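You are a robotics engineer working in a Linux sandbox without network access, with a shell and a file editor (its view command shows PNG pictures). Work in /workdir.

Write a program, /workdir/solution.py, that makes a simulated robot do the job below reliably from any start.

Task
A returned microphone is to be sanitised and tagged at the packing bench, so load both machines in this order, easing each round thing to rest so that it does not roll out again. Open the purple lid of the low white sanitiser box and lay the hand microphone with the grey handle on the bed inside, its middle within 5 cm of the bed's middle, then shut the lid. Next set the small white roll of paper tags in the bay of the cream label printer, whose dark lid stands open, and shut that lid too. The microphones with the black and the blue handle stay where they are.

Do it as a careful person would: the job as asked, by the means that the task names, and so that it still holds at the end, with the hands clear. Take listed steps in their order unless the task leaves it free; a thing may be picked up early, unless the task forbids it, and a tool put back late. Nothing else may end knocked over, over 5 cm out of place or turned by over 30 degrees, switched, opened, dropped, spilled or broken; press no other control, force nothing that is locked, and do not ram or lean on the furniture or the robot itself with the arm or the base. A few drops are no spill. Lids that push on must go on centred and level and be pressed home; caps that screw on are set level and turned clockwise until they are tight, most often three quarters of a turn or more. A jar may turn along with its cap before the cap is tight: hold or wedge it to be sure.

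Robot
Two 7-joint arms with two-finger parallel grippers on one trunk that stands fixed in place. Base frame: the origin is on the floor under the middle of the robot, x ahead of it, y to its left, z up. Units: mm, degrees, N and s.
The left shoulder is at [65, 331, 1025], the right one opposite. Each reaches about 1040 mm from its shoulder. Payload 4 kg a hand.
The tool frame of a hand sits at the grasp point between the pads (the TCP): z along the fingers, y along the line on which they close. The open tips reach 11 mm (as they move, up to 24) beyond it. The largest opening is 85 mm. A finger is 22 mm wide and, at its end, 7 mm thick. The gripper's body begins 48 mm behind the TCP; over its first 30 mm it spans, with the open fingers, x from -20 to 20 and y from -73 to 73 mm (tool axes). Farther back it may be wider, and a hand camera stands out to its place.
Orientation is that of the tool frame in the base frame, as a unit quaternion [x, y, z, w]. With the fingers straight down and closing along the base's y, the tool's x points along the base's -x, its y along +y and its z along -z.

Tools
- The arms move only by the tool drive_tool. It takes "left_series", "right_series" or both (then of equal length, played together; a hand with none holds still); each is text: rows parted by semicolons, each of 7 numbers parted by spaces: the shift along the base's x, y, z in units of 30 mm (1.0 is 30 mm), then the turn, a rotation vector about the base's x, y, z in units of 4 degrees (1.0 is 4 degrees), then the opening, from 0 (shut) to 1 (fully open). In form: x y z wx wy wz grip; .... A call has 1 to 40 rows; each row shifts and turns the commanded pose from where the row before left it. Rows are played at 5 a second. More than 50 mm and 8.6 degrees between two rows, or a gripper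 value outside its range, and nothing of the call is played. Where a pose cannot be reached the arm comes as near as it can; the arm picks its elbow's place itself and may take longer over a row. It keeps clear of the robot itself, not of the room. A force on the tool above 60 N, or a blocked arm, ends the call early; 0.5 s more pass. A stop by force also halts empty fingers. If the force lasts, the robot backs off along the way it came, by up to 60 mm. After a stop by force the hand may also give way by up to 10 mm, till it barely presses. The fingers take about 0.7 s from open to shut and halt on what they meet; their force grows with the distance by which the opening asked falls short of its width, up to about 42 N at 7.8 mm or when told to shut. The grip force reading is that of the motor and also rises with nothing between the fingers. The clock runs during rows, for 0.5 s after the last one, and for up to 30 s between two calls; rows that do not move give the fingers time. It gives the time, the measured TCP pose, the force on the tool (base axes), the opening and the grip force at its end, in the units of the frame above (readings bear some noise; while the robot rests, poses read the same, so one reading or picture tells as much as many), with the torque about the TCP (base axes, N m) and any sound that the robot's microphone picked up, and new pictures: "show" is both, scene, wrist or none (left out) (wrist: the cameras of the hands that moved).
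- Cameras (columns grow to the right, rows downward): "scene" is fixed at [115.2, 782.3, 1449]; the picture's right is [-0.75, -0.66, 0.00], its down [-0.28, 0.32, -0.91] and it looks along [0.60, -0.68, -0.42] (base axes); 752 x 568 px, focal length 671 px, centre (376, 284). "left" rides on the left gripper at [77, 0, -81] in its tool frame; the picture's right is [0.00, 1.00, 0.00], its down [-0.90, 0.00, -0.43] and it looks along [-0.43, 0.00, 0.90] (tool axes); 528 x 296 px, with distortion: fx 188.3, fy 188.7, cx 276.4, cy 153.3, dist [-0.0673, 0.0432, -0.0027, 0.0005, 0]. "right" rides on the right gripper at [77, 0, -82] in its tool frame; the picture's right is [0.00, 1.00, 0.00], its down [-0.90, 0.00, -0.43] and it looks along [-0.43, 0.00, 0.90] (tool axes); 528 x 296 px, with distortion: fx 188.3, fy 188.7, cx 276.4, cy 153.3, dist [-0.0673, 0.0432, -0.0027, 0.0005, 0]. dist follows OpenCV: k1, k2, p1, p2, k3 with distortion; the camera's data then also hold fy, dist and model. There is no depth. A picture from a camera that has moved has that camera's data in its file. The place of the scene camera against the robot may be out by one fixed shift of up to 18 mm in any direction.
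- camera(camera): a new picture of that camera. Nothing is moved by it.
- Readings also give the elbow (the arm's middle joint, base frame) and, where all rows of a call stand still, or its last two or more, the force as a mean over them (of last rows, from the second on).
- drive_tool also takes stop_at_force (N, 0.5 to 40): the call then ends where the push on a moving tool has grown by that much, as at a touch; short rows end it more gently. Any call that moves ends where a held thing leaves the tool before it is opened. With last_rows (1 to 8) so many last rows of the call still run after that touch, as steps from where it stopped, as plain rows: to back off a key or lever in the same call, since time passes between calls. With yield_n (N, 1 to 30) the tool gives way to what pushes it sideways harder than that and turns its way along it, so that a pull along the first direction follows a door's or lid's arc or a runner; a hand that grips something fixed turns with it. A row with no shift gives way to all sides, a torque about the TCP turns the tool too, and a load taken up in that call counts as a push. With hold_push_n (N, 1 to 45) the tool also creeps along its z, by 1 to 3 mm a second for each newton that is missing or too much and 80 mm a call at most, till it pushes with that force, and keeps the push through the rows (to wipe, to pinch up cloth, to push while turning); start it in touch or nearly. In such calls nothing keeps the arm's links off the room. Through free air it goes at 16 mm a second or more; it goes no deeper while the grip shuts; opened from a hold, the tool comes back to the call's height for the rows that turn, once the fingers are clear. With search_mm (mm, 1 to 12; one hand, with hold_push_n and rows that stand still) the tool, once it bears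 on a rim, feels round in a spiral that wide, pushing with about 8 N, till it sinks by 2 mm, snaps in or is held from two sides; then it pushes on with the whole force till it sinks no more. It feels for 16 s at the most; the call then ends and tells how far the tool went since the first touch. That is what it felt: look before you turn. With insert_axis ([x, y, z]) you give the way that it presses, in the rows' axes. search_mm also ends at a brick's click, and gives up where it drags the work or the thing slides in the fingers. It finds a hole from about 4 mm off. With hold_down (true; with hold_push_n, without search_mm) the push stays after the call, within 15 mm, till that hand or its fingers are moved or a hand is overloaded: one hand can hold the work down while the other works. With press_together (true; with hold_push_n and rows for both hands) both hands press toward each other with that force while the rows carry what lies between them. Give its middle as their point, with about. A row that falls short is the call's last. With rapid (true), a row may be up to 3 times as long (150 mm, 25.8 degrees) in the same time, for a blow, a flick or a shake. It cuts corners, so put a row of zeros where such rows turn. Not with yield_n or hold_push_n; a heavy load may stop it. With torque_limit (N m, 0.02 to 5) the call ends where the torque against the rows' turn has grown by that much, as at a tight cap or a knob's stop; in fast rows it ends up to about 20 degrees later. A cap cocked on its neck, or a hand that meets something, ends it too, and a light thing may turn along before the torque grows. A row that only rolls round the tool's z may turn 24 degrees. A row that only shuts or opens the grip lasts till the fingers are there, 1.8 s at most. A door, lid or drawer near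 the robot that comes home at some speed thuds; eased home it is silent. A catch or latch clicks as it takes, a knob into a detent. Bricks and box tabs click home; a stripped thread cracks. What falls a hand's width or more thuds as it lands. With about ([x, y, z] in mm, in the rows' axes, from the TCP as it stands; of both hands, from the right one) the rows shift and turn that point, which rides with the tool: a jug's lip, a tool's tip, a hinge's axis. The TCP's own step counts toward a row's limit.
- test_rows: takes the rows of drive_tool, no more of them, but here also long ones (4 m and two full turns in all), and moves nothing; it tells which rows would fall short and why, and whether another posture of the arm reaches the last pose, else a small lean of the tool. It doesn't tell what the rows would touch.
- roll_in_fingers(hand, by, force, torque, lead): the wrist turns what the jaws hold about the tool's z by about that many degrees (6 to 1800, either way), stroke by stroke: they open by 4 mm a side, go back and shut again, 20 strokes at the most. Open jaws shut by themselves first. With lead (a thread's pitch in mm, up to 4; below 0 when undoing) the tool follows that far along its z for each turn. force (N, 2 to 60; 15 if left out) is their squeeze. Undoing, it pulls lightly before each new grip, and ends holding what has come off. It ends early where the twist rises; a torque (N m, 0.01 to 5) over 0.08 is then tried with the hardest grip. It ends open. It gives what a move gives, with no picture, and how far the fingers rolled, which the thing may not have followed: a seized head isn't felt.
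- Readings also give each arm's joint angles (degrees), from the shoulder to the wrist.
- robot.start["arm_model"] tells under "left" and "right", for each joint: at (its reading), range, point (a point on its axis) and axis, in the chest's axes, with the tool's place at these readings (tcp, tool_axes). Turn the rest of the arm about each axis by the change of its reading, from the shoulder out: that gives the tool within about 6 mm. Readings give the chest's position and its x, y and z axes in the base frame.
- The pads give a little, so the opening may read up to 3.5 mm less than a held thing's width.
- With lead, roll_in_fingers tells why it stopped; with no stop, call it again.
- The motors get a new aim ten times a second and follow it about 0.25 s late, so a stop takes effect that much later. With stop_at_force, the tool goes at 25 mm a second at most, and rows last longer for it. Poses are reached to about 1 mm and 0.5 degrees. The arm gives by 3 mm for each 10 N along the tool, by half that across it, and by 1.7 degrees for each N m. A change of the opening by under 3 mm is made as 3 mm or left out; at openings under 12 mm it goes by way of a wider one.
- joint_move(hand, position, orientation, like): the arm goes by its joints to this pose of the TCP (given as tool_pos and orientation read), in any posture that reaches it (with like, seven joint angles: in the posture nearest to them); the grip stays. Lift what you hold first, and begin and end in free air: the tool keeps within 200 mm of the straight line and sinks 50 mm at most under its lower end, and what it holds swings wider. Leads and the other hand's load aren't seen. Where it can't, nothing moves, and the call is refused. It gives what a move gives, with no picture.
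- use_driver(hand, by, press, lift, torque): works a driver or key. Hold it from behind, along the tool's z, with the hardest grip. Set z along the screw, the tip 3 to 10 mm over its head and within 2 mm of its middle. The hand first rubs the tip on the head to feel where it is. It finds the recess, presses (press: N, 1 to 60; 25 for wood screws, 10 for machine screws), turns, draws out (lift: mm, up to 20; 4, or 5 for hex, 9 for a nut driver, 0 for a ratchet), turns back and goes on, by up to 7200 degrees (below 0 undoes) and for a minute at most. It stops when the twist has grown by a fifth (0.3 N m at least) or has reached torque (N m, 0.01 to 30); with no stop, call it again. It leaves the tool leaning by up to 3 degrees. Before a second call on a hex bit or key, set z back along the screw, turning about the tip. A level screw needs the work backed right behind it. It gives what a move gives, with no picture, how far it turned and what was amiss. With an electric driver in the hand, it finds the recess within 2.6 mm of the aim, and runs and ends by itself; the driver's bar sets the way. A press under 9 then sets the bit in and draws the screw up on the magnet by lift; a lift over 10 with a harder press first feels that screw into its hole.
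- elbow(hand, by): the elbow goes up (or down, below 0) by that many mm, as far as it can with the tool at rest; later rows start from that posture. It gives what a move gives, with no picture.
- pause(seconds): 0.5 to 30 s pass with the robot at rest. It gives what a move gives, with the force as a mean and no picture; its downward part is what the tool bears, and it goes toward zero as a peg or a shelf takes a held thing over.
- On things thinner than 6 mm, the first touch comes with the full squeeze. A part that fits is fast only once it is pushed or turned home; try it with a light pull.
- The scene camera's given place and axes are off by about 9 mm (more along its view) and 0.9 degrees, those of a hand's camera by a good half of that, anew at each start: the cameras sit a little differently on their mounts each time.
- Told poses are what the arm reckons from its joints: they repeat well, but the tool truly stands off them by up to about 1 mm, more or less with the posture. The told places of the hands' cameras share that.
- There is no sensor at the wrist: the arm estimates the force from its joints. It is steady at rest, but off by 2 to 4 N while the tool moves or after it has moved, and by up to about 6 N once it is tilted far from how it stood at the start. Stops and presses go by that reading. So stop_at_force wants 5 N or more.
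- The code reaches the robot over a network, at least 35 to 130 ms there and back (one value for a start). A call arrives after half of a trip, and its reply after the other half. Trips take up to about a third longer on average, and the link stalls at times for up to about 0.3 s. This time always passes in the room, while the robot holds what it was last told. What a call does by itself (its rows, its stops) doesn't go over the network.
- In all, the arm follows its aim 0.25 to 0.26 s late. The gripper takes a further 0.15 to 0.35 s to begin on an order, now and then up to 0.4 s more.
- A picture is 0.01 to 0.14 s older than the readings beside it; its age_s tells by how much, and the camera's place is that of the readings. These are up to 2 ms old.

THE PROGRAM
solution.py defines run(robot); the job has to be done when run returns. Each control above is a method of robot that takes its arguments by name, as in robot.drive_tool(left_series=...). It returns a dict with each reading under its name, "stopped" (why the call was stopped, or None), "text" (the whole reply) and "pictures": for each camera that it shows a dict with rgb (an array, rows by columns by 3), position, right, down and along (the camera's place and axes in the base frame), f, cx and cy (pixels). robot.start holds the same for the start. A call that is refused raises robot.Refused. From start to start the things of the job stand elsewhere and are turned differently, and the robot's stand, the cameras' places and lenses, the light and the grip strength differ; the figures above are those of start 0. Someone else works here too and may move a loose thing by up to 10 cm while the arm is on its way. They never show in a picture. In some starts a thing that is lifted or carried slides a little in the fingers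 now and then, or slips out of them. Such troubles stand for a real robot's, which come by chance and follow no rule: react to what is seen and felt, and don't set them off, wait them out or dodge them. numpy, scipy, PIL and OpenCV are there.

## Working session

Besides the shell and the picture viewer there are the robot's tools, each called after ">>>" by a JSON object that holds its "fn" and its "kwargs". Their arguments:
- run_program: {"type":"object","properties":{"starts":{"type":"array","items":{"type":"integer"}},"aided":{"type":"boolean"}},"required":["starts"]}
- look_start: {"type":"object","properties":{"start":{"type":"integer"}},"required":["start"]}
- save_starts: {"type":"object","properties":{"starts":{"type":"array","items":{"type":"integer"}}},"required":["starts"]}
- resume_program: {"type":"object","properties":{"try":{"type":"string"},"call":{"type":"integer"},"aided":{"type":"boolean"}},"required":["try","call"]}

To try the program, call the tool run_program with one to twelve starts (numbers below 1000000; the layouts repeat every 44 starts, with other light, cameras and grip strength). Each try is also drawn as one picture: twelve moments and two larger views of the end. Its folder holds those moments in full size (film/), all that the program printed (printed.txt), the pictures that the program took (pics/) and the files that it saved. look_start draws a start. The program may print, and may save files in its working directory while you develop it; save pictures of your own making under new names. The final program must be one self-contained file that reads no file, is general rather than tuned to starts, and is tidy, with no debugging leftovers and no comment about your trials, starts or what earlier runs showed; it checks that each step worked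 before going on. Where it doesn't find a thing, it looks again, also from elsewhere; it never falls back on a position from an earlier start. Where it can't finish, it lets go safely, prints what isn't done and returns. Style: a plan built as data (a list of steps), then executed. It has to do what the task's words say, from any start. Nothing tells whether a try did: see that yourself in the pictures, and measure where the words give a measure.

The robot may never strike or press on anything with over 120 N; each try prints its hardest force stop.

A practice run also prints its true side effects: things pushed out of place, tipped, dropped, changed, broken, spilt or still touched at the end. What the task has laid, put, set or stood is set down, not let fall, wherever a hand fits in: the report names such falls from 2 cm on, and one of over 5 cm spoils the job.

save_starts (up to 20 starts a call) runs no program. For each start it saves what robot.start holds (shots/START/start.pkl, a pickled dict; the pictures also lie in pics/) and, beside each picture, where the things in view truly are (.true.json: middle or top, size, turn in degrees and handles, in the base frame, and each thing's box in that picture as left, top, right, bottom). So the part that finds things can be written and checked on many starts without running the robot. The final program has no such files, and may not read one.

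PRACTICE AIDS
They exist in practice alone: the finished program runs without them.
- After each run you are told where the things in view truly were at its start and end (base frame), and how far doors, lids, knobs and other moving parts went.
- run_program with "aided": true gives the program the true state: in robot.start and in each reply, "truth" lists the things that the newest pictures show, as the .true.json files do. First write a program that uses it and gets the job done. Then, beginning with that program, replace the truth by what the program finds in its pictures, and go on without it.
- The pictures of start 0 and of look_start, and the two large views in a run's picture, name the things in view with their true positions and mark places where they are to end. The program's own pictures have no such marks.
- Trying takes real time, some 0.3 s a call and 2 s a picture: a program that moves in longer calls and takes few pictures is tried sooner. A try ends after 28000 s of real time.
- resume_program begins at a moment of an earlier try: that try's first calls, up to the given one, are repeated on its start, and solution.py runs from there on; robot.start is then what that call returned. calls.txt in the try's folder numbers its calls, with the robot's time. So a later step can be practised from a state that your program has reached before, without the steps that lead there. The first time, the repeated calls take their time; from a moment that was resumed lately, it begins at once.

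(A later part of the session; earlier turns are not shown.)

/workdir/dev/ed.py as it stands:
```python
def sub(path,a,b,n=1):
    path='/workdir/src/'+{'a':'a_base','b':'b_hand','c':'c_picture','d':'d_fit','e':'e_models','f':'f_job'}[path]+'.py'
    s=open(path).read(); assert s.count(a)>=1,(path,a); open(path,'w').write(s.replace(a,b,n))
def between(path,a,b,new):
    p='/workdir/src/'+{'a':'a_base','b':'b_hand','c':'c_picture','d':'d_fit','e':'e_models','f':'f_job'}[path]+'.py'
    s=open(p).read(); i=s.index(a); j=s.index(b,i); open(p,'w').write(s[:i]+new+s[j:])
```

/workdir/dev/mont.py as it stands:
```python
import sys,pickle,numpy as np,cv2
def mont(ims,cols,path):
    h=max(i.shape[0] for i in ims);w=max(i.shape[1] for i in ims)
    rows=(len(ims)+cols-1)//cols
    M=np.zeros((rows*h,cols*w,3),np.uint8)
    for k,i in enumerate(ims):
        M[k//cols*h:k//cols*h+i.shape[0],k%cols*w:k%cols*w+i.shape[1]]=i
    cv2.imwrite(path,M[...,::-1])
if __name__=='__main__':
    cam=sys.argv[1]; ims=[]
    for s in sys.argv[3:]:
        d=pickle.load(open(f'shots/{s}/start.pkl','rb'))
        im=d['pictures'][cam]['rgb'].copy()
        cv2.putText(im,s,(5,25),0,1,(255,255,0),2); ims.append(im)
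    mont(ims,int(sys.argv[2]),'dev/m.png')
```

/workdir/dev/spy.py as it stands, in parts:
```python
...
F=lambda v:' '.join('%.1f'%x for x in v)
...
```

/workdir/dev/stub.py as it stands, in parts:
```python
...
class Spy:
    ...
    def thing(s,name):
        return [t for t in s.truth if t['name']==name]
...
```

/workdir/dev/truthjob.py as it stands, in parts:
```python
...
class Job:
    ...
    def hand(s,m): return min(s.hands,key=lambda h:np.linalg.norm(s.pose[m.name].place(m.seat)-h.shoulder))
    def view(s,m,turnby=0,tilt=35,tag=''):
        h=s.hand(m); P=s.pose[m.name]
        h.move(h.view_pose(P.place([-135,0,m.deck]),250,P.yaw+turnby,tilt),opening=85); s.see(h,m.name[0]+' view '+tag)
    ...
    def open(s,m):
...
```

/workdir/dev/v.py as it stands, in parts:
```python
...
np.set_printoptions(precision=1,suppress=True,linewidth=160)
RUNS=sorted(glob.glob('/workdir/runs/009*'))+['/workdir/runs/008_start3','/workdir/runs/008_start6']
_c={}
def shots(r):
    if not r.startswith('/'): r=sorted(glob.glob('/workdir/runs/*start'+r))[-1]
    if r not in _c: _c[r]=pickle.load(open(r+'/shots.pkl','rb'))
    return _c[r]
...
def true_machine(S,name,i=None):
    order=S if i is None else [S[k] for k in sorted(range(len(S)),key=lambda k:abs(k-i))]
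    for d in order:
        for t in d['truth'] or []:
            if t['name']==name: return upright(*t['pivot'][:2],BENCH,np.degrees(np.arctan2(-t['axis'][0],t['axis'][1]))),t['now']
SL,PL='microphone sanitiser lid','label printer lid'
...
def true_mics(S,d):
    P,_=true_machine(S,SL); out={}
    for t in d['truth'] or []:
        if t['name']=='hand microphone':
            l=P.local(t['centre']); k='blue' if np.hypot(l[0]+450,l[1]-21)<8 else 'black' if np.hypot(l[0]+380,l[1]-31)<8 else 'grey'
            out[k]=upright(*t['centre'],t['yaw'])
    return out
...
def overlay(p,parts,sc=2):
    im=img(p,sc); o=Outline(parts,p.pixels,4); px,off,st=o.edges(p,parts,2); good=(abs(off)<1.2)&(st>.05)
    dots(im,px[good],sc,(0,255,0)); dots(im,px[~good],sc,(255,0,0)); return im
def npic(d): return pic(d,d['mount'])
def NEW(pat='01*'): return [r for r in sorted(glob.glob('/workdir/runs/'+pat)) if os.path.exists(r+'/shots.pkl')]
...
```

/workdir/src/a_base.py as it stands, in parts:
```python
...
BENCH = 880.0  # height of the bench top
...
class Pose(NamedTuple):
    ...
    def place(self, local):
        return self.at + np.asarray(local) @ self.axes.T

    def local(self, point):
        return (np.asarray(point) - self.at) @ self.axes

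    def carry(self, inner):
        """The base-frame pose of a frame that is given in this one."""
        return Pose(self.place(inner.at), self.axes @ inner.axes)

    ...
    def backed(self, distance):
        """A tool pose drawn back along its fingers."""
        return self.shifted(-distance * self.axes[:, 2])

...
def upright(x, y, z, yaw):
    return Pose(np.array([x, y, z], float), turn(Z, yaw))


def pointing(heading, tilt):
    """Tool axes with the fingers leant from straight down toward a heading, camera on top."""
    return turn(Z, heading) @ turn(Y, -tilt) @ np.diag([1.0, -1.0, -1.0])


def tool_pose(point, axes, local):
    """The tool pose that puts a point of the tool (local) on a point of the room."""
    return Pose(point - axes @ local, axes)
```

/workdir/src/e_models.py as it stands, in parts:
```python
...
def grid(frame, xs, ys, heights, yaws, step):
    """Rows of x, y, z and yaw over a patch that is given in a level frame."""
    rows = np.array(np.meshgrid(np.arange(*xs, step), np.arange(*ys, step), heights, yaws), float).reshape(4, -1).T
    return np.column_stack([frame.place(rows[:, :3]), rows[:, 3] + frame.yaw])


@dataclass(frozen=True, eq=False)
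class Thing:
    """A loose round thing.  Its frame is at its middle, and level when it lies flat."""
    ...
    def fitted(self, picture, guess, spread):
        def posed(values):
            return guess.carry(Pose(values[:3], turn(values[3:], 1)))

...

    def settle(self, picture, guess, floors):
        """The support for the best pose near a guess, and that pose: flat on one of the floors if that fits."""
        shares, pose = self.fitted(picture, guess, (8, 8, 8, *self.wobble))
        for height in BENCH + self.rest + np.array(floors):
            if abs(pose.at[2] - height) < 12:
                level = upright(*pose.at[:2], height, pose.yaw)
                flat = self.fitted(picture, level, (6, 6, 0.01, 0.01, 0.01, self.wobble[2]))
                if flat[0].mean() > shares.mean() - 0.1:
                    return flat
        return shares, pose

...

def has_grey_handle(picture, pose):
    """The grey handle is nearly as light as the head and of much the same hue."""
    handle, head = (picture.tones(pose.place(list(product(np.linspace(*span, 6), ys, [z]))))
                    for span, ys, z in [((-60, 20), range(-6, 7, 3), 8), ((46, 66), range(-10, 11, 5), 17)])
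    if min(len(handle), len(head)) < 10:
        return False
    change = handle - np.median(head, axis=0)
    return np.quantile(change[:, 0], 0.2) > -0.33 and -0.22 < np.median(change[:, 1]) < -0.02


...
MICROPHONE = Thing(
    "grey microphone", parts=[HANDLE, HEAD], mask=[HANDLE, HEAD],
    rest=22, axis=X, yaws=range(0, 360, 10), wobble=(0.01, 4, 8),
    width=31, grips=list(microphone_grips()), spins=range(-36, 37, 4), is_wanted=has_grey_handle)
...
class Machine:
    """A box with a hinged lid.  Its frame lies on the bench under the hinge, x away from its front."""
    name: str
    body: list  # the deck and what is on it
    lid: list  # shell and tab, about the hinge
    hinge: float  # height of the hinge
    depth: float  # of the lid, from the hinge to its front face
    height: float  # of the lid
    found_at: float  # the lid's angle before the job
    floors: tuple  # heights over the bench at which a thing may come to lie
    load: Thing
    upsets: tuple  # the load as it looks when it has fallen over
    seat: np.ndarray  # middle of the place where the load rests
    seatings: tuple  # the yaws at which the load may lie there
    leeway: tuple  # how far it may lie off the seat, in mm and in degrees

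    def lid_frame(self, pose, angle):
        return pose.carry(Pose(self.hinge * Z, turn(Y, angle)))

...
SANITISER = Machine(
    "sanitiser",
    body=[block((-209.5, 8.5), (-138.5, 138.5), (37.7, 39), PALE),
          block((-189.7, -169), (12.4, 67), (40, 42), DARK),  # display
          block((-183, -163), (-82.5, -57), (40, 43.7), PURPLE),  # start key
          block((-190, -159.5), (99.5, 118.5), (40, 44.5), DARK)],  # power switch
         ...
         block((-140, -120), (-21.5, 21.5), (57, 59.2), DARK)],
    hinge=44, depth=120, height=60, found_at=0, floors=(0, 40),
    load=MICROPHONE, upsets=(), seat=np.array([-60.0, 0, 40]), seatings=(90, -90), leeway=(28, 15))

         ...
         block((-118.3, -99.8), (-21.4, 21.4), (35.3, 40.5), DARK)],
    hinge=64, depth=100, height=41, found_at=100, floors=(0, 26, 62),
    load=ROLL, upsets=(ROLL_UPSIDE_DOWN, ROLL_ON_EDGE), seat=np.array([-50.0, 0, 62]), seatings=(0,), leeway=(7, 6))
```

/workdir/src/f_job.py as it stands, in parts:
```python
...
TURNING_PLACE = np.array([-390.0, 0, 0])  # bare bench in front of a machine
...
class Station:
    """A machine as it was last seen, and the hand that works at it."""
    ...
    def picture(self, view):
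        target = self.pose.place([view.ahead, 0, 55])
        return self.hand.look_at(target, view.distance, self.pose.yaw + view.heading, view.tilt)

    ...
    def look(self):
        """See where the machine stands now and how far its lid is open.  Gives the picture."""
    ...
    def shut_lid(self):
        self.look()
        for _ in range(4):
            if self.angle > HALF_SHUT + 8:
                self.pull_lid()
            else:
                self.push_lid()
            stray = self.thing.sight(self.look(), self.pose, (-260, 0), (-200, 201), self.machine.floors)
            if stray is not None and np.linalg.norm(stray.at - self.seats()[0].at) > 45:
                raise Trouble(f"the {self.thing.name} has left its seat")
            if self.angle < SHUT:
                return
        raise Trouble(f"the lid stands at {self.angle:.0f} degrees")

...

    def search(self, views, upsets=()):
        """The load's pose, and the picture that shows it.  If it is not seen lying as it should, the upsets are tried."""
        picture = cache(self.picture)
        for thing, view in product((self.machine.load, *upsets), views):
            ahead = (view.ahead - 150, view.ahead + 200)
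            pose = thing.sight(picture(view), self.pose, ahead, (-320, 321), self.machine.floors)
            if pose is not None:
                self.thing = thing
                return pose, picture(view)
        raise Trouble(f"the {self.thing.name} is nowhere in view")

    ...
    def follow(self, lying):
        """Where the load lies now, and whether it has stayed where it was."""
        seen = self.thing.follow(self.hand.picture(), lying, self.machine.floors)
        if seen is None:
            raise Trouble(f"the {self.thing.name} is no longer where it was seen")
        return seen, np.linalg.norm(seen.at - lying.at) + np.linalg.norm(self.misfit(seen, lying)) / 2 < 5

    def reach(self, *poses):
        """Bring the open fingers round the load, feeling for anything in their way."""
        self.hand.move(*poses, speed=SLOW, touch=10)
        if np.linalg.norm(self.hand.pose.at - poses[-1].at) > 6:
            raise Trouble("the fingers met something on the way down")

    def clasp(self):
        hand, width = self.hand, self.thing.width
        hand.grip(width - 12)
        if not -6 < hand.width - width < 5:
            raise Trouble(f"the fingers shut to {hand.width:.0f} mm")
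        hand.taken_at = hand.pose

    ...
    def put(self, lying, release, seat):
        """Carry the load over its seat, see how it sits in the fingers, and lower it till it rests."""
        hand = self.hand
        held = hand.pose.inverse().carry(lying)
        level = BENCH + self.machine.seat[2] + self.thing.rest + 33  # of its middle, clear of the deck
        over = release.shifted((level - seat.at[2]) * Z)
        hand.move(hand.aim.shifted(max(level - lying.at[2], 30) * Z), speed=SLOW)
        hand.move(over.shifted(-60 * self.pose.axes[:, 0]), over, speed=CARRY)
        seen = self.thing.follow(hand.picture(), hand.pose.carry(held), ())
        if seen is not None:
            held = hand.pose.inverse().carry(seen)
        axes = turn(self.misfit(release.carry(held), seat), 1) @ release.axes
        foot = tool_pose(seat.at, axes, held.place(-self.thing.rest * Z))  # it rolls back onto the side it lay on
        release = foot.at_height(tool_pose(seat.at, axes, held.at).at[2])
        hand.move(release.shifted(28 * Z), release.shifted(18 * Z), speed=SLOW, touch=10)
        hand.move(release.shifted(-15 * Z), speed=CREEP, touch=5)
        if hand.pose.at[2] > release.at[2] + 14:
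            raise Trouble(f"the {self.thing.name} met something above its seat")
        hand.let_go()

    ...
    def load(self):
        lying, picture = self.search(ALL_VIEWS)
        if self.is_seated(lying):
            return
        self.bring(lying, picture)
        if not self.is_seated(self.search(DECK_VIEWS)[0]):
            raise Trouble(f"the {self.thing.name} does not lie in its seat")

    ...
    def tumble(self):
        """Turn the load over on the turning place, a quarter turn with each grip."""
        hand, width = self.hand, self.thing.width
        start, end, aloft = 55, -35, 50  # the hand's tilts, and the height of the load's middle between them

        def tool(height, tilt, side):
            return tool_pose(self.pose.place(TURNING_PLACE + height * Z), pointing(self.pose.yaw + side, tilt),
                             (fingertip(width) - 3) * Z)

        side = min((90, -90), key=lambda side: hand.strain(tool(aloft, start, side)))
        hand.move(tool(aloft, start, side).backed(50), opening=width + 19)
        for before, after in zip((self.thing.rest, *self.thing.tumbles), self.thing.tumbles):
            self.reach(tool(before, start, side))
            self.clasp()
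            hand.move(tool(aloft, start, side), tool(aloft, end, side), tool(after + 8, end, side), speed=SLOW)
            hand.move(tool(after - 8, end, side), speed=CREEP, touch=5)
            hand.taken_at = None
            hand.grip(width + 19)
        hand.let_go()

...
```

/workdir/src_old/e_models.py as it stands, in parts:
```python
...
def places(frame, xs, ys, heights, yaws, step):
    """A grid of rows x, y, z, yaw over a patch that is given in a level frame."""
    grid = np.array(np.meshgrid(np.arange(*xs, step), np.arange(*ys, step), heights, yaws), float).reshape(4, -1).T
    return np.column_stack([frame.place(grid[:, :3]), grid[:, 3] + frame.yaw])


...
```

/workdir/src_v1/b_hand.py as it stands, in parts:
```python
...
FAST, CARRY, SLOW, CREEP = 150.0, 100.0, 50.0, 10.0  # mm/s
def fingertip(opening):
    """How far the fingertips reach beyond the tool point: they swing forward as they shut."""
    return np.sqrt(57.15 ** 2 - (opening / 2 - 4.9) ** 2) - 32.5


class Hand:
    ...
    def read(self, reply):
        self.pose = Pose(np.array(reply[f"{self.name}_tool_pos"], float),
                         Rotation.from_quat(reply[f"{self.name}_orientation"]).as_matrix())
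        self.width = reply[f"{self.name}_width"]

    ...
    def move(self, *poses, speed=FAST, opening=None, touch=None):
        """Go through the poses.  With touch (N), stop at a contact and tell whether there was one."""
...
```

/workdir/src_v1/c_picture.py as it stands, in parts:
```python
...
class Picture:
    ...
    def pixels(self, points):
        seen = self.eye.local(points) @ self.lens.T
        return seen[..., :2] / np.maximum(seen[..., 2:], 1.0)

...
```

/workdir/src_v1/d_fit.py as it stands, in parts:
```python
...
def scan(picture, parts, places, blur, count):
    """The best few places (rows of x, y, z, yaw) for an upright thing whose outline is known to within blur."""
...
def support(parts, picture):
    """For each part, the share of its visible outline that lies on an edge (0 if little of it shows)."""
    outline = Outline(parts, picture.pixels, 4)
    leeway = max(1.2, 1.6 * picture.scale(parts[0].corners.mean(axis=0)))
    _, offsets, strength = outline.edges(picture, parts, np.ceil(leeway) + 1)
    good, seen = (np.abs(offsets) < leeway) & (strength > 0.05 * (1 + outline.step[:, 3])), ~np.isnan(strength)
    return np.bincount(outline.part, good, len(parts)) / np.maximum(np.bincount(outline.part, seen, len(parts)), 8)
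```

```bash
cd /workdir && sed -n 43,150p runs/015_start129/log.txt | grep -v "withdraw\|^#[0-9]* t" | cut -c1-220; grep -h "INJECTED" -A22 runs/01[56]*/log.txt | grep "INJECTED\|sight at" | cut -c1-200
```

```text
Could not lay the grey microphone on the bed: INJECTED at -225 65 108.
#51 pic 10 left load.search
   sight at 728.3 479.4 902.0 yaw -179 tilt 0 ERR -9.5 -10.2 -33.0 yaw 9 true tilt 32 cpu 4.6 | 0.96(560 443 902)q-0.50 h-0.03 0.85(490 433 902)q-0.28 h-0.46 0.73(719 471 936)q-0.12 h-0.09 0.72(728 479 902)q-0.14 h-0.09
   grip hold 15.0 4.3 11.9 take lean 20 hd 1 cost 2.2 put lean 28 hd 90 cost 4.5 cpu 0.8
#55 pic 11 left load.take.follow
   follow 0.35 0.61 moved 1.7 at 726.7 478.6 902.0 yaw -179 tilt 0 ERR -7.8 -9.6 -33.0 yaw 9 true tilt 32
#58 pic 12 left load.take.follow
   follow 0.02 0.55 moved 7.3 None true [([719.0, 469.0, 935.0], 172.0, 32), ([560.0, 441.0, 902.0], -85.0, 1), ([490.0, 431.0, 902.0], -80.0, 1)]
Could not lay the grey microphone on the bed: the grey microphone is no longer where it was seen.
#67 pic 13 left load.search
   sight at 718.5 470.6 935.8 yaw 176 tilt 9 ERR 0.6 -1.6 0.8 yaw 4 true tilt 32 cpu 4.5 | 0.98(560 443 902)q-0.50 h-0.03 0.90(490 433 902)q-0.28 h-0.46 0.71(718 471 936)q-0.13 h-0.09 0.66(728 479 902)q-0.14 h-0.09
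   grip hold 15.0 -3.5 12.2 take lean 18 hd -4 cost 3.6 put lean 28 hd 90 cost 4.5 cpu 0.9
#71 pic 14 left load.take.follow
   follow 0.25 0.33 moved 7.6 None true [([719.0, 469.0, 935.0], 172.0, 32), ([560.0, 441.0, 902.0], -85.0, 1), ([490.0, 431.0, 902.0], -80.0, 1)]
Could not lay the grey microphone on the bed: the grey microphone is no longer where it was seen.
#80 pic 15 left load.search
   sight at 727.8 479.3 902.0 yaw -179 tilt 0 ERR -9.0 -10.1 -33.0 yaw 9 true tilt 32 cpu 4.4 | 1.00(560 443 902)q-0.51 h-0.02 0.91(490 433 902)q-0.29 h-0.46 0.72(728 479 902)q-0.14 h-0.09 0.61(715 470 942)q-0.13 h-0.09
   grip hold 14.7 -2.0 14.4 take lean 11 hd 2 cost 1.3 put lean 29 hd 94 cost 4.7 cpu 1.0
#84 pic 16 left load.take.follow
   follow 0.14 0.64 moved 2.7 at 725.2 478.6 902.0 yaw -178 tilt 0 ERR -6.5 -9.4 -33.0 yaw 10 true tilt 32
#87 pic 17 left load.take.follow
   follow 0.04 0.46 moved 4.7 None true [([717.0, 474.0, 934.0], 176.0, 31), ([560.0, 441.0, 902.0], -85.0, 1), ([490.0, 431.0, 902.0], -80.0, 1)]
Could not lay the grey microphone on the bed: the grey microphone is no longer where it was seen.
#96 pic 18 left load.search
   sight at 717.3 475.6 933.9 yaw 180 tilt 10 ERR -0.3 -1.6 -0.1 yaw 4 true tilt 31 cpu 5.0 | 0.98(560 443 902)q-0.50 h-0.03 0.87(717 476 934)q-0.13 h-0.09 0.84(490 433 902)q-0.28 h-0.47 0.78(721 479 921)q-0.12 h-0.09
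   grip hold 15.0 -4.0 14.1 take lean 19 hd -0 cost 2.2 put lean 28 hd 90 cost 4.5 cpu 0.9
#100 pic 19 left load.take.follow
   follow 0.55 0.28 moved 8.5 None true [([717.0, 474.0, 934.0], 176.0, 31), ([560.0, 441.0, 902.0], -85.0, 1), ([490.0, 431.0, 902.0], -80.0, 1)]
Could not lay the grey microphone on the bed: the grey microphone is no longer where it was seen.
#109 pic 20 left load.search
   sight at 717.5 475.9 932.8 yaw 179 tilt 12 ERR -0.5 -1.9 -1.2 yaw 3 true tilt 31 cpu 4.4 | 1.00(560 443 902)q-0.50 h-0.02 0.83(490 433 902)q-0.29 h-0.47 0.80(717 476 933)q-0.13 h-0.09 0.74(722 481 915)q-0.13 h-0.09
   grip hold 15.0 -2.6 12.4 take lean 17 hd -1 cost 1.9 put lean 28 hd 90 cost 4.5 cpu 0.9
#113 pic 21 left load.take.follow
   follow 0.98 0.28 moved 5.3 at 718.1 476.8 938.0 yaw 175 tilt 24 ERR -0.8 -2.9 4.0 yaw -1 true tilt 31
#116 pic 22 left load.take.follow
   follow 1.00 0.82 moved 2.9 at 718.5 476.1 935.2 yaw 176 tilt 31 ERR -1.3 -2.2 1.2 yaw 0 true tilt 31
#119 pic 23 left load.take.follow
   follow 0.98 0.83 moved 1.1 at 718.1 476.3 936.3 yaw 176 tilt 31 ERR -0.9 -2.3 2.3 yaw 0 true tilt 31
#122 pic 24 left load.take.follow
   follow 1.00 0.83 moved 3.0 at 718.7 475.0 933.6 yaw 177 tilt 31 ERR -1.6 -1.1 -0.4 yaw 1 true tilt 31
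#127 pic 25 left load.put
   follow 0.94 0.50 moved 6.2 at 879.9 409.7 976.1 yaw -89 tilt 17 ERR 0.3 -2.1 3.1 yaw 3 true tilt 14
#134 pic 26 left load.search
   sight at 880.8 416.6 942.0 yaw -90 tilt 0 ERR -2.6 -1.2 0.0 yaw 0 true tilt 1 cpu 5.1 | 0.93(881 417 942)q-0.17 h-0.09 0.65(935 404 902)q-0.09 h0.08 0.56(911 469 931)q-0.36 h-0.34 0.49(939 485 887)q-0.16 h-0.34
#137 pic 27 left shut_lid.look
   measure sanitiser 0.92 939.9 412.6 0.3 96.1 ERR -0.1 2.6 0.3 -1.2 cpu 1.5
Could not lay the grey microphone on the bed: INJECTED at -146 -19 107.
   sight at 851.5 -282.2 942.0 yaw -144 tilt 0 ERR 0.3 1.3 0.0 yaw 1 true tilt 3 cpu 4.8 | 0.70(851 -282 942)q-0.21 h-0.08 0.60(1005 -324 889)q-0.13 h-0.35 0.51(975 -351 895)q0.11 h-0.10 0.48(925 -372
Could not set the tag roll in the bay: INJECTED at -140 -1 125.
   sight at 483.8 -669.3 957.0 yaw -45 tilt 0 ERR 0.1 -0.3 2.0 yaw 0 true tilt 0 cpu 1.4 | 1.00(484 -669 957) 0.34(745 -526 895) 0.33(287 -841 884) 0.24(697 -574 895)
Could not lay the grey microphone on the bed: INJECTED at -109 -16 104.
   sight at 893.5 409.9 942.0 yaw -81 tilt 0 ERR 0.5 -3.6 6.0 yaw 2 true tilt 154 cpu 4.6 | 0.75(894 410 942)q-0.19 h-0.09 0.59(902 451 895)q0.36 h-1.06 0.53(854 369 903)q0.01 h-0.13 0.48(900 419 916)
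Could not set the tag roll in the bay: INJECTED at -169 -4 125.
   sight at 798.0 -129.3 957.0 yaw 1 tilt 0 ERR 2.0 0.7 -2.0 yaw 0 true tilt 7 cpu 1.3 | 0.99(798 -129 957) 0.41(896 -113 895) 0.41(692 -132 895) 0.36(802 -392 883)
Could not lay the grey microphone on the bed: INJECTED at -213 -4 107.
   sight at 788.6 -162.0 902.0 yaw -153 tilt 0 ERR -0.1 -3.3 8.0 yaw 1 true tilt 170 cpu 4.4 | 0.98(707 -83 902)q-0.51 h-0.03 0.94(789 -162 902)q-0.24 h-0.07 0.88(650 -41 902)q-0.29 h-0.46 0.53(588 -3
Could not set the tag roll in the bay: INJECTED at -216 34 125.
Could not lay the grey microphone on the bed: INJECTED at -182 -14 108.
   sight at 786.7 452.2 942.0 yaw -152 tilt 0 ERR -0.7 0.1 -4.0 yaw 0 true tilt 5 cpu 4.2 | 0.75(787 452 942)q-0.16 h-0.09 0.66(779 450 921)q-0.13 h-0.09 0.50(936 460 902)q-0.11 h0.06 0.48(936 446 902
Could not set the tag roll in the bay: INJECTED at -168 -6 125.
   sight at 794.0 -79.6 957.0 yaw -0 tilt 0 ERR 0.0 1.4 -2.0 yaw 0 true tilt 8 cpu 1.4 | 1.00(794 -80 957) 0.33(798 -341 884) 0.31(955 188 895) 0.27(879 -84 957)
Could not lay the grey microphone on the bed: INJECTED at -145 -20 108.
   sight at 811.8 453.4 942.0 yaw -103 tilt 0 ERR -0.3 -0.3 -3.0 yaw -1 true tilt 4 cpu 4.2 | 0.68(812 453 942)q-0.20 h-0.09 0.46(846 420 954)q-0.50 h0.90 0.41(867 421 902)q-0.03 h0.04 0.41(892 448 94
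Could not set the tag roll in the bay: INJECTED at -86 -2 125.
   sight at 880.8 -82.6 957.0 yaw 1 tilt 0 ERR 2.8 -0.6 -4.0 yaw 0 true tilt 8 cpu 1.3 | 0.87(881 -83 957) 0.33(802 -343 884) 0.25(897 205 895) 0.22(898 139 895)
Could not lay the grey microphone on the bed: INJECTED at -110 -15 106.
   sight at 889.8 415.4 942.0 yaw -82 tilt 0 ERR -0.6 -1.1 8.0 yaw -0 true tilt 170 cpu 4.6 | 0.72(890 415 942)q-0.18 h-0.09 0.57(851 390 942)q-0.03 h-0.08 0.52(894 449 915)q-0.16 h-0.00 0.49(902 401 
Could not lay the grey microphone on the bed: INJECTED at -131 -16 107.
   sight at 809.4 410.4 942.0 yaw -98 tilt 0 ERR 0.5 0.5 0.0 yaw -1 true tilt 1 cpu 4.5 | 0.71(809 410 942)q-0.23 h-0.09 0.54(803 398 902)q-0.17 h-0.08 0.51(846 365 889)q-0.09 h-0.12 0.50(942 418 902)
Could not set the tag roll in the bay: INJECTED at -137 4 125.
   sight at 817.3 -125.6 957.0 yaw 0 tilt 0 ERR -0.7 0.4 2.0 yaw 0 true tilt 0 cpu 1.2 | 1.00(817 -126 957) 0.33(798 -392 883) 0.21(807 -313 960) 0.21(897 94 895)
Could not lay the grey microphone on the bed: INJECTED at -225 65 108.
   sight at 728.3 479.4 902.0 yaw -179 tilt 0 ERR -9.5 -10.2 -33.0 yaw 9 true tilt 32 cpu 4.6 | 0.96(560 443 902)q-0.50 h-0.03 0.85(490 433 902)q-0.28 h-0.46 0.73(719 471 936)q-0.12 h-0.09 0.72(728 47
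```

```bash
cd /workdir && cat > /tmp/e.py <<'EOF'
exec(open('dev/ed.py').read())
between('e','    def settle(self','def has_grey_handle','''    def settle(self, picture, guess, heights):
        """The support for the best pose near a guess, and that pose: level at one of the heights if that fits."""
        shares, pose = self.fitted(picture, guess, (8, 8, 8, *self.wobble))
        for height in heights:
            if abs(pose.at[2] - height) < 12:
                level = upright(*pose.at[:2], height, pose.yaw)
                flat = self.fitted(picture, level, (6, 6, 0.01, 0.01, 0.01, self.wobble[2]))
                if flat[0].mean() > shares.mean() - 0.1:
                    return flat
        return shares, pose

    def sight(self, picture, places):
        """Its pose if it lies at about one of the places; else None."""
        found = []
        for x, y, z, yaw in scan(picture, self.mask, places, 6, 16):
            shares, pose = self.settle(picture, upright(x, y, z, yaw), [z])
            if shares.mean() > self.sure and self.is_wanted(picture, pose):
                found.append((shares.mean() + 0.05 * (abs(pose.at[2] - z) < 0.5), pose))
        return max(found, key=lambda entry: entry[0])[1] if found else None

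    def follow(self, picture, guess, heights=()):
        """Its pose in a close view, where part of it may be hidden; None if it is not near the guess."""
        shares, pose = self.settle(picture, guess, heights)
        return pose if shares.max() > 0.6 and np.linalg.norm(pose.at - guess.at) < 25 else None


''')
sub('e','''@dataclass(frozen=True, eq=False)
class Machine:''','''class Floor(NamedTuple):
    """A level on or against which a thing may come to lie, in a machine's frame."""
    height: float
    xs: tuple
    ys: tuple


BARE_BENCH = Floor(0, (-550, 50), (-320, 320))


@dataclass(frozen=True, eq=False)
class Machine:''')
sub('e','''    floors: tuple  # heights over the bench at which a thing may come to lie
''','''    floors: tuple
''')
sub('e','found_at=0, floors=(0, 40),','found_at=0,\n    floors=(BARE_BENCH, Floor(40, (-260, 10), (-190, 190))),')
sub('e','found_at=100, floors=(0, 26, 62),','found_at=100,\n    floors=(BARE_BENCH, Floor(26, (-310, -210), (-50, 50)), Floor(62, (-230, 10), (-100, 100))),')
sub('f','''            stray = self.thing.sight(self.look(), self.pose, (-260, 0), (-200, 201), self.machine.floors)''',
'''            stray = self.thing.sight(self.look(), self.places(self.thing, (-260, 0)))''')
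sub('f','''    def search(self, views, upsets=()):''','''    def places(self, thing, xs):
        """The places where a thing may lie within that span of the machine's x."""
        return np.vstack([grid(self.pose, np.clip(floor.xs, *xs), floor.ys, [floor.height + thing.rest], thing.yaws, 6)
                          for floor in self.machine.floors])

    def search(self, views, upsets=()):''')
sub('f','''            ahead = (view.ahead - 150, view.ahead + 200)
            pose = thing.sight(picture(view), self.pose, ahead, (-320, 321), self.machine.floors)
''','''            pose = thing.sight(picture(view), self.places(thing, (view.ahead - 150, view.ahead + 200)))
''')
sub('f','''        seen = self.thing.follow(self.hand.picture(), lying, self.machine.floors)
''','''        heights = [BENCH + floor.height + self.thing.rest for floor in self.machine.floors]
        seen = self.thing.follow(self.hand.picture(), lying, heights)
''')
sub('f','hand.pose.carry(held), ())','hand.pose.carry(held))')
between('f','''        def tool(height, tilt, side):''','''            hand.taken_at = None''','''        def tool(height, tilt):
            axes = pointing(self.pose.yaw - 90 * hand.side, tilt)
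            return tool_pose(self.pose.place(TURNING_PLACE + height * Z), axes, (fingertip(width) - 3) * Z)

        hand.move(tool(aloft, start).backed(50), opening=width + 19)
        for before, after in zip((self.thing.rest, *self.thing.tumbles), self.thing.tumbles):
            self.reach(tool(before, start))
            self.clasp()
            hand.move(tool(aloft, start), tool(aloft, end), tool(after + 8, end), speed=SLOW)
            hand.move(tool(after - 8, end), speed=CREEP, touch=5)
''')
EOF
python /tmp/e.py
cat > dev/t26.py <<'EOF'
from v import *
from multiprocessing import Pool
from types import SimpleNamespace
W=float(sys.argv[1]); PAT=sys.argv[2:]
MIC=replace(MICROPHONE,wobble=(0.01,W,8))
def grey(S,d):
    P,_=true_machine(S,SL)
    for t in d['truth'] or []:
        if t['name']=='hand microphone':
            l=P.local(t['centre'])
            if np.hypot(l[0]+450,l[1]-21)>8 and np.hypot(l[0]+380,l[1]-31)>8: return t
def one(r):
    S=shots(r); out=[]
    for i,d in enumerate(S):
        if d['machine']=='sanitiser' and d['tag']=='load.search':
            p=npic(d); at,yaw,_=d['station']; P=upright(*at,yaw); t=grey(S,d)
            c=p.eye.at+p.eye.axes[:,2]*(p.eye.at[2]-935)/-p.eye.axes[2,2]; a=P.local(c)[0]
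            pl=Station.places(SimpleNamespace(pose=P,machine=SANITISER),MIC,(a-150,a+200))
            C=[]
            for x,y,z,w in scan(p,MIC.mask,pl,6,16):
                sh,q=MIC.settle(p,upright(x,y,z,w),[z]); e=np.linalg.norm(q.at-t['centre']) if t else 999
                C.append((sh.mean()+.05*(abs(q.at[2]-z)<.5),sh.mean(),e,bool(has_grey_handle(p,q)),np.degrees(np.arccos(min(1,q.axes[2,2])))))
            C.sort(reverse=True); ok=[c for c in C if c[3]]
            tr=[c for c in ok if c[2]<12]; fa=[c for c in ok if c[2]>50]
            out.append((r.split('/')[-1],i,round(a),'true',P.local(t['centre']).round() if t else None,t and t['tilt'],'best',[round(x,2) for x in (ok[0][1:3]+ok[0][4:] if ok else ())],round(tr[0][1],2) if tr else 0,round(fa[0][1],2) if fa else 0))
    return out
with Pool(2) as p: A=sum(p.map(one,sum((NEW(x) for x in PAT),[]),1),[])
for a in A:
    if a[-2]<.85 or a[7][1]>4: print(*a)
print(len(A),'false',sorted(a[-1] for a in A)[-10:])
EOF
cd dev; time python t26.py 4 '015*' '014*' 2>&1 | sed 's/np.float64//g'; python t26.py 15 '015*' '014*' 2>&1 | sed 's/np.float64//g'
```

```text
015_start122 10 -399 true [-141.   -6.   62.] 3 best [(0.46), (276.74), (0.0)] 0 0.46
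015_start122 11 -110 true [-141.   -6.   62.] 3 best [(0.7), (1.31), (0.0)] 0.7 0.41
015_start122 15 -109 true [-56.   3.  62.] 1 best [(0.82), (1.26), (0.0)] 0.82 0.45
015_start123 7 -405 true [-371. -128.   22.] 1 best [(0.77), (1.55), (0.0)] 0.77 0.6
015_start123 9 -405 true [-416.  -90.   22.] 1 best [(0.94), (5.05), (1.1)] 0.94 0.52
015_start123 13 -405 true [-42.   2.  56.] 154 best [(0.6), (442.98), (2.34)] 0 0.6
015_start123 14 -116 true [-42.   2.  56.] 154 best [(0.75), (7.03), (0.0)] 0.75 0.52
015_start124 10 -401 true [-263.   32.   14.] 170 best [(0.94), (8.64), (0.0)] 0.94 0.53
015_start124 14 -114 true [-54.   4.  54.] 170 best [(0.91), (11.88), (2.91)] 0.91 0.51
015_start125 10 -406 true [-155.   -8.   66.] 5 best [(0.53), (269.98), (0.0)] 0 0.53
015_start125 11 -116 true [-155.   -8.   66.] 5 best [(0.75), (4.07), (0.0)] 0.75 0.43
015_start126 10 -396 true [-127.   -7.   65.] 4 best [(0.31), (352.26), (0.0)] 0 0.31
015_start126 11 -106 true [-127.   -7.   65.] 4 best [(0.66), (3.27), (0.0)] 0.66 0.25
015_start126 12 -100 true [-127.   -7.   65.] 4 best [(0.63), (3.11), (0.0)] 0.63 0
015_start126 13 -129 true [-127.   -7.   65.] 4 best [(0.65), (3.12), (0.0)] 0.65 0.52
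015_start126 14 -136 true [-127.   -7.   65.] 4 best [(0.68), (3.03), (0.0)] 0.68 0
015_start127 10 -403 true [-49.   6.  54.] 170 best [(0.46), (430.37), (1.21)] 0 0.46
015_start127 11 -113 true [-49.   6.  54.] 170 best [(0.72), (8.1), (0.0)] 0.72 0.6
015_start128 10 -394 true [-131.    2.   62.] 1 best [(0.47), (350.84), (3.9)] 0 0.47
015_start128 11 -105 true [-131.    2.   62.] 1 best [(0.72), (0.7), (0.0)] 0.72 0.51
015_start128 19 -396 true [-131.    2.   62.] 1 best [(0.44), (292.7), (0.0)] 0 0.44
015_start128 20 -107 true [-131.    2.   62.] 1 best [(0.74), (0.45), (0.0)] 0.74 0.42
015_start129 10 -403 true [-221.   57.   55.] 32 best [(0.72), (35.82), (0.0)] 0.61 0.55
015_start129 13 -404 true [-221.   57.   55.] 32 best [(0.66), (35.75), (0.0)] 0.62 0.46
015_start129 15 -404 true [-221.   57.   55.] 32 best [(0.72), (35.68), (0.0)] 0.61 0.5
015_start129 20 -405 true [-223.   62.   54.] 31 best [(0.81), (2.05), (11.94)] 0.81 0.55
014_start113 16 -113 true [-58.   3.  62.] 1 best [(0.76), (4.14), (0.0)] 0.76 0.54
014_start120 7 -401 true [-309.   40.   22.] 1 best [(0.81), (2.15), (0.0)] 0.81 0.37
014_start121 9 -401 true [-411. -151.   22.] 1 best [(0.84), (2.66), (0.0)] 0.84 0.51
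59 false [(0.54), (0.55), (0.55), (0.55), (0.58), (0.6), (0.6), (0.6), (0.61), (0.66)]
015_start122 10 -399 true [-141.   -6.   62.] 3 best [(0.49), (276.67), (0.0)] 0 0.49
015_start122 11 -110 true [-141.   -6.   62.] 3 best [(0.7), (1.32), (0.0)] 0.7 0.63
015_start123 7 -405 true [-371. -128.   22.] 1 best [(0.77), (1.13), (0.0)] 0.77 0.52
015_start123 9 -405 true [-416.  -90.   22.] 1 best [(0.91), (4.31), (1.87)] 0.91 0.44
015_start123 13 -405 true [-42.   2.  56.] 154 best [(0.33), (439.93), (0.0)] 0 0.33
015_start123 14 -116 true [-42.   2.  56.] 154 best [(0.75), (7.03), (0.0)] 0.75 0.65
015_start124 10 -401 true [-263.   32.   14.] 170 best [(0.96), (8.64), (0.0)] 0.96 0.55
015_start124 14 -114 true [-54.   4.  54.] 170 best [(0.9), (12.01), (3.1)] 0 0.54
015_start125 10 -406 true [-155.   -8.   66.] 5 best [(0.51), (270.02), (0.0)] 0 0.51
015_start125 11 -116 true [-155.   -8.   66.] 5 best [(0.85), (4.79), (10.47)] 0.85 0.3
015_start126 10 -396 true [-127.   -7.   65.] 4 best [(0.44), (281.62), (0.0)] 0 0.44
015_start126 11 -106 true [-127.   -7.   65.] 4 best [(0.66), (3.26), (0.0)] 0.66 0.26
015_start126 12 -100 true [-127.   -7.   65.] 4 best [(0.64), (3.11), (0.0)] 0.64 0
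015_start126 13 -129 true [-127.   -7.   65.] 4 best [(0.65), (3.12), (0.0)] 0.65 0.49
015_start126 14 -136 true [-127.   -7.   65.] 4 best [(0.68), (3.03), (0.0)] 0.68 0
015_start127 10 -403 true [-49.   6.  54.] 170 best [(0.47), (439.88), (26.29)] 0 0.47
015_start127 11 -113 true [-49.   6.  54.] 170 best [(0.82), (11.92), (3.63)] 0.82 0.61
015_start128 10 -394 true [-131.    2.   62.] 1 best [(0.51), (350.9), (15.86)] 0 0.51
015_start128 11 -105 true [-131.    2.   62.] 1 best [(0.71), (0.7), (0.0)] 0.71 0.49
015_start128 19 -396 true [-131.    2.   62.] 1 best [(0.42), (292.74), (0.0)] 0 0.42
015_start128 20 -107 true [-131.    2.   62.] 1 best [(0.74), (0.46), (0.0)] 0.74 0.54
014_start113 16 -113 true [-58.   3.  62.] 1 best [(0.77), (4.12), (0.0)] 0.77 0.65
014_start120 7 -401 true [-309.   40.   22.] 1 best [(0.84), (2.08), (0.0)] 0.84 0.57
014_start121 9 -401 true [-411. -151.   22.] 1 best [(0.84), (2.66), (0.0)] 0.84 0.42
59 false [(0.55), (0.57), (0.57), (0.6), (0.61), (0.61), (0.63), (0.65), (0.65), (0.66)]
real	1m40.366s
user	3m10.393s
sys	0m1.743s
```

```bash
cd /workdir/dev && cat > t27.py <<'EOF'
from v import *
from types import SimpleNamespace
MIC=replace(MICROPHONE,wobble=(0.01,15,8),sure=.5)
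ims=[]
for r,i in [('015_start122',11),('015_start126',11),('015_start126',12),('015_start128',11),('014_start113',16),('015_start123',7)]:
    S=shots('/workdir/runs/'+r); d=S[i]; p=npic(d); at,yaw,_=d['station']; P=upright(*at,yaw)
    a=-400 if i==7 else -110
    q=MIC.sight(p,Station.places(SimpleNamespace(pose=P,machine=SANITISER),MIC,(a-150,a+200)))
    parts=[x.posed(q) for x in MIC.parts]; print(r,i,support(parts,p).tolist())
    u,v=p.pixels(q.at).astype(int); cut=lambda im:np.pad(im,((400,400),(400,400),(0,0)))[400+(v-50)*4:400+(v+50)*4,400+(u-75)*4:400+(u+75)*4]
    ims+=[cut(overlay(p,parts,4))]
mont(ims,3,'m.png')
EOF
python t27.py
```

```text
015_start122 11 [1.0, 0.4]
015_start126 11 [0.9130434782608695, 0.6333333333333333]
015_start126 12 [0.7948717948717948, 0.4]
015_start128 11 [0.8666666666666667, 0.5757575757575758]
014_start113 16 [1.0, 0.5454545454545454]
015_start123 7 [0.9310344827586207, 0.6153846153846154]
```

View /workdir/dev/m.png

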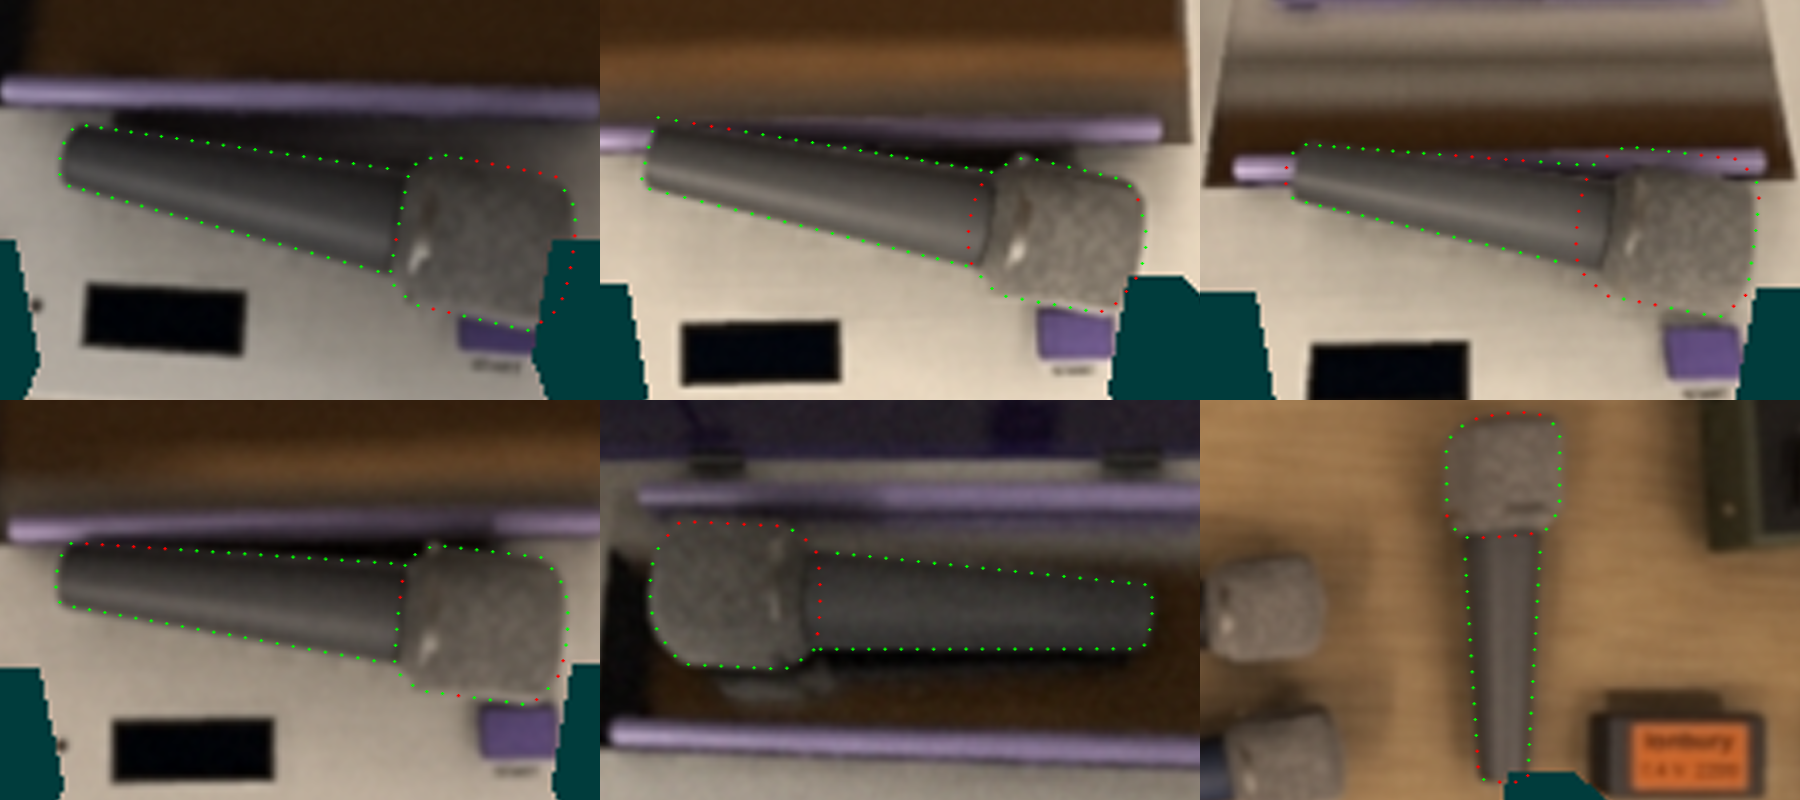

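```bash
cd /workdir/dev && sed -e "s/C.append((sh.mean()+.05\*(abs(q.at\[2\]-z)<.5),sh.mean(),e,bool(has_grey_handle(p,q)),np.degrees(np.arccos(min(1,q.axes\[2,2\])))))/ALL.append((r,i,*sh,e,bool(has_grey_handle(p,q)),abs(q.at[2]-z)<.5,*P.local(q.at),np.degrees(np.arccos(min(1,q.axes[2,2])))))/" -e "s/S=shots(r); out=\[\]/S=shots(r); out=[]; ALL=[]/" -e "/C.sort/,/out.append/d" -e "s/    return out/    return ALL/" -e '/^for a in A/,$d' t26.py > t28.py; echo "pickle.dump(A,open('cands.pkl','wb'))" >> t28.py; time python t28.py 15 '015*' '014*' '012*' '011*' '010*'
cat > t29.py <<'EOF'
import pickle,numpy as np
A=pickle.load(open('cands.pkl','rb'))
for w in (.5,.6,.67,.75,.85):
    T={};F={}
    for r,i,a,b,e,ok,flat,*l in A:
        if not ok: continue
        s=w*a+(1-w)*b
        if e<13: T[r,i]=max(T.get((r,i),0),s)
        elif e>50: F[r,i]=max(F.get((r,i),0),s)
    print(w,len(T),np.round(sorted(T.values())[:12],2),np.round(sorted(F.values())[-10:],2))
for r,i,a,b,e,ok,flat,*l in sorted([x for x in A if x[5] and x[4]>50],key=lambda x:-x[2]*.67-x[3]*.33)[:12]: print(r[-12:],i,round(a,2),round(b,2),round(e),flat,np.round(l))
EOF
python t29.py
```

```text
0.5 106 [0.64 0.65 0.66 0.68 0.7  0.71 0.74 0.75 0.77 0.77 0.82 0.82] [0.61 0.61 0.61 0.61 0.63 0.63 0.64 0.65 0.65 0.66]
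0.6 106 [0.66 0.67 0.68 0.69 0.74 0.76 0.78 0.78 0.8  0.82 0.82 0.84] [0.64 0.65 0.65 0.65 0.66 0.66 0.67 0.67 0.68 0.7 ]
0.67 106 [0.67 0.67 0.69 0.7  0.76 0.8  0.8  0.81 0.83 0.83 0.83 0.83] [0.66 0.67 0.67 0.68 0.68 0.69 0.69 0.71 0.71 0.72]
0.75 106 [0.68 0.68 0.7  0.71 0.79 0.82 0.83 0.83 0.84 0.84 0.85 0.85] [0.69 0.69 0.7  0.7  0.71 0.71 0.71 0.74 0.75 0.76]
0.85 106 [0.69 0.7  0.71 0.73 0.8  0.82 0.82 0.83 0.83 0.85 0.85 0.85] [0.72 0.73 0.73 0.74 0.75 0.75 0.75 0.78 0.78 0.82]
015_start126 18 0.84 0.48 62 True [-84.  39.  22.   0.]
/011_start97 11 0.85 0.43 63 True [-85.  39.  22.   0.]
012_start102 11 0.92 0.28 64 False [-10.  34.  33.  22.]
014_start113 16 0.76 0.55 81 False [ -3. -43.  24.  15.]
/011_start94 14 0.8 0.45 62 True [-85.  38.  22.   0.]
015_start123 14 0.76 0.53 59 False [-91. -29.  71.  25.]
014_start114 7 0.81 0.42 235 False [-478.   45.   43.   12.]
012_start106 7 0.8 0.42 187 False [-480.   60.   39.   15.]
015_start122 11 0.76 0.5 147 False [ -3. -28.  17.  15.]
015_start122 11 0.75 0.5 142 False [ -6. -33.  26.  23.]
014_start113 16 0.73 0.54 78 False [ -1. -28.  20.  20.]
/011_start94 10 0.77 0.44 227 False [-480.   58.   38.   19.]
real	2m44.425s
user	5m20.150s
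sys	0m2.272s
```

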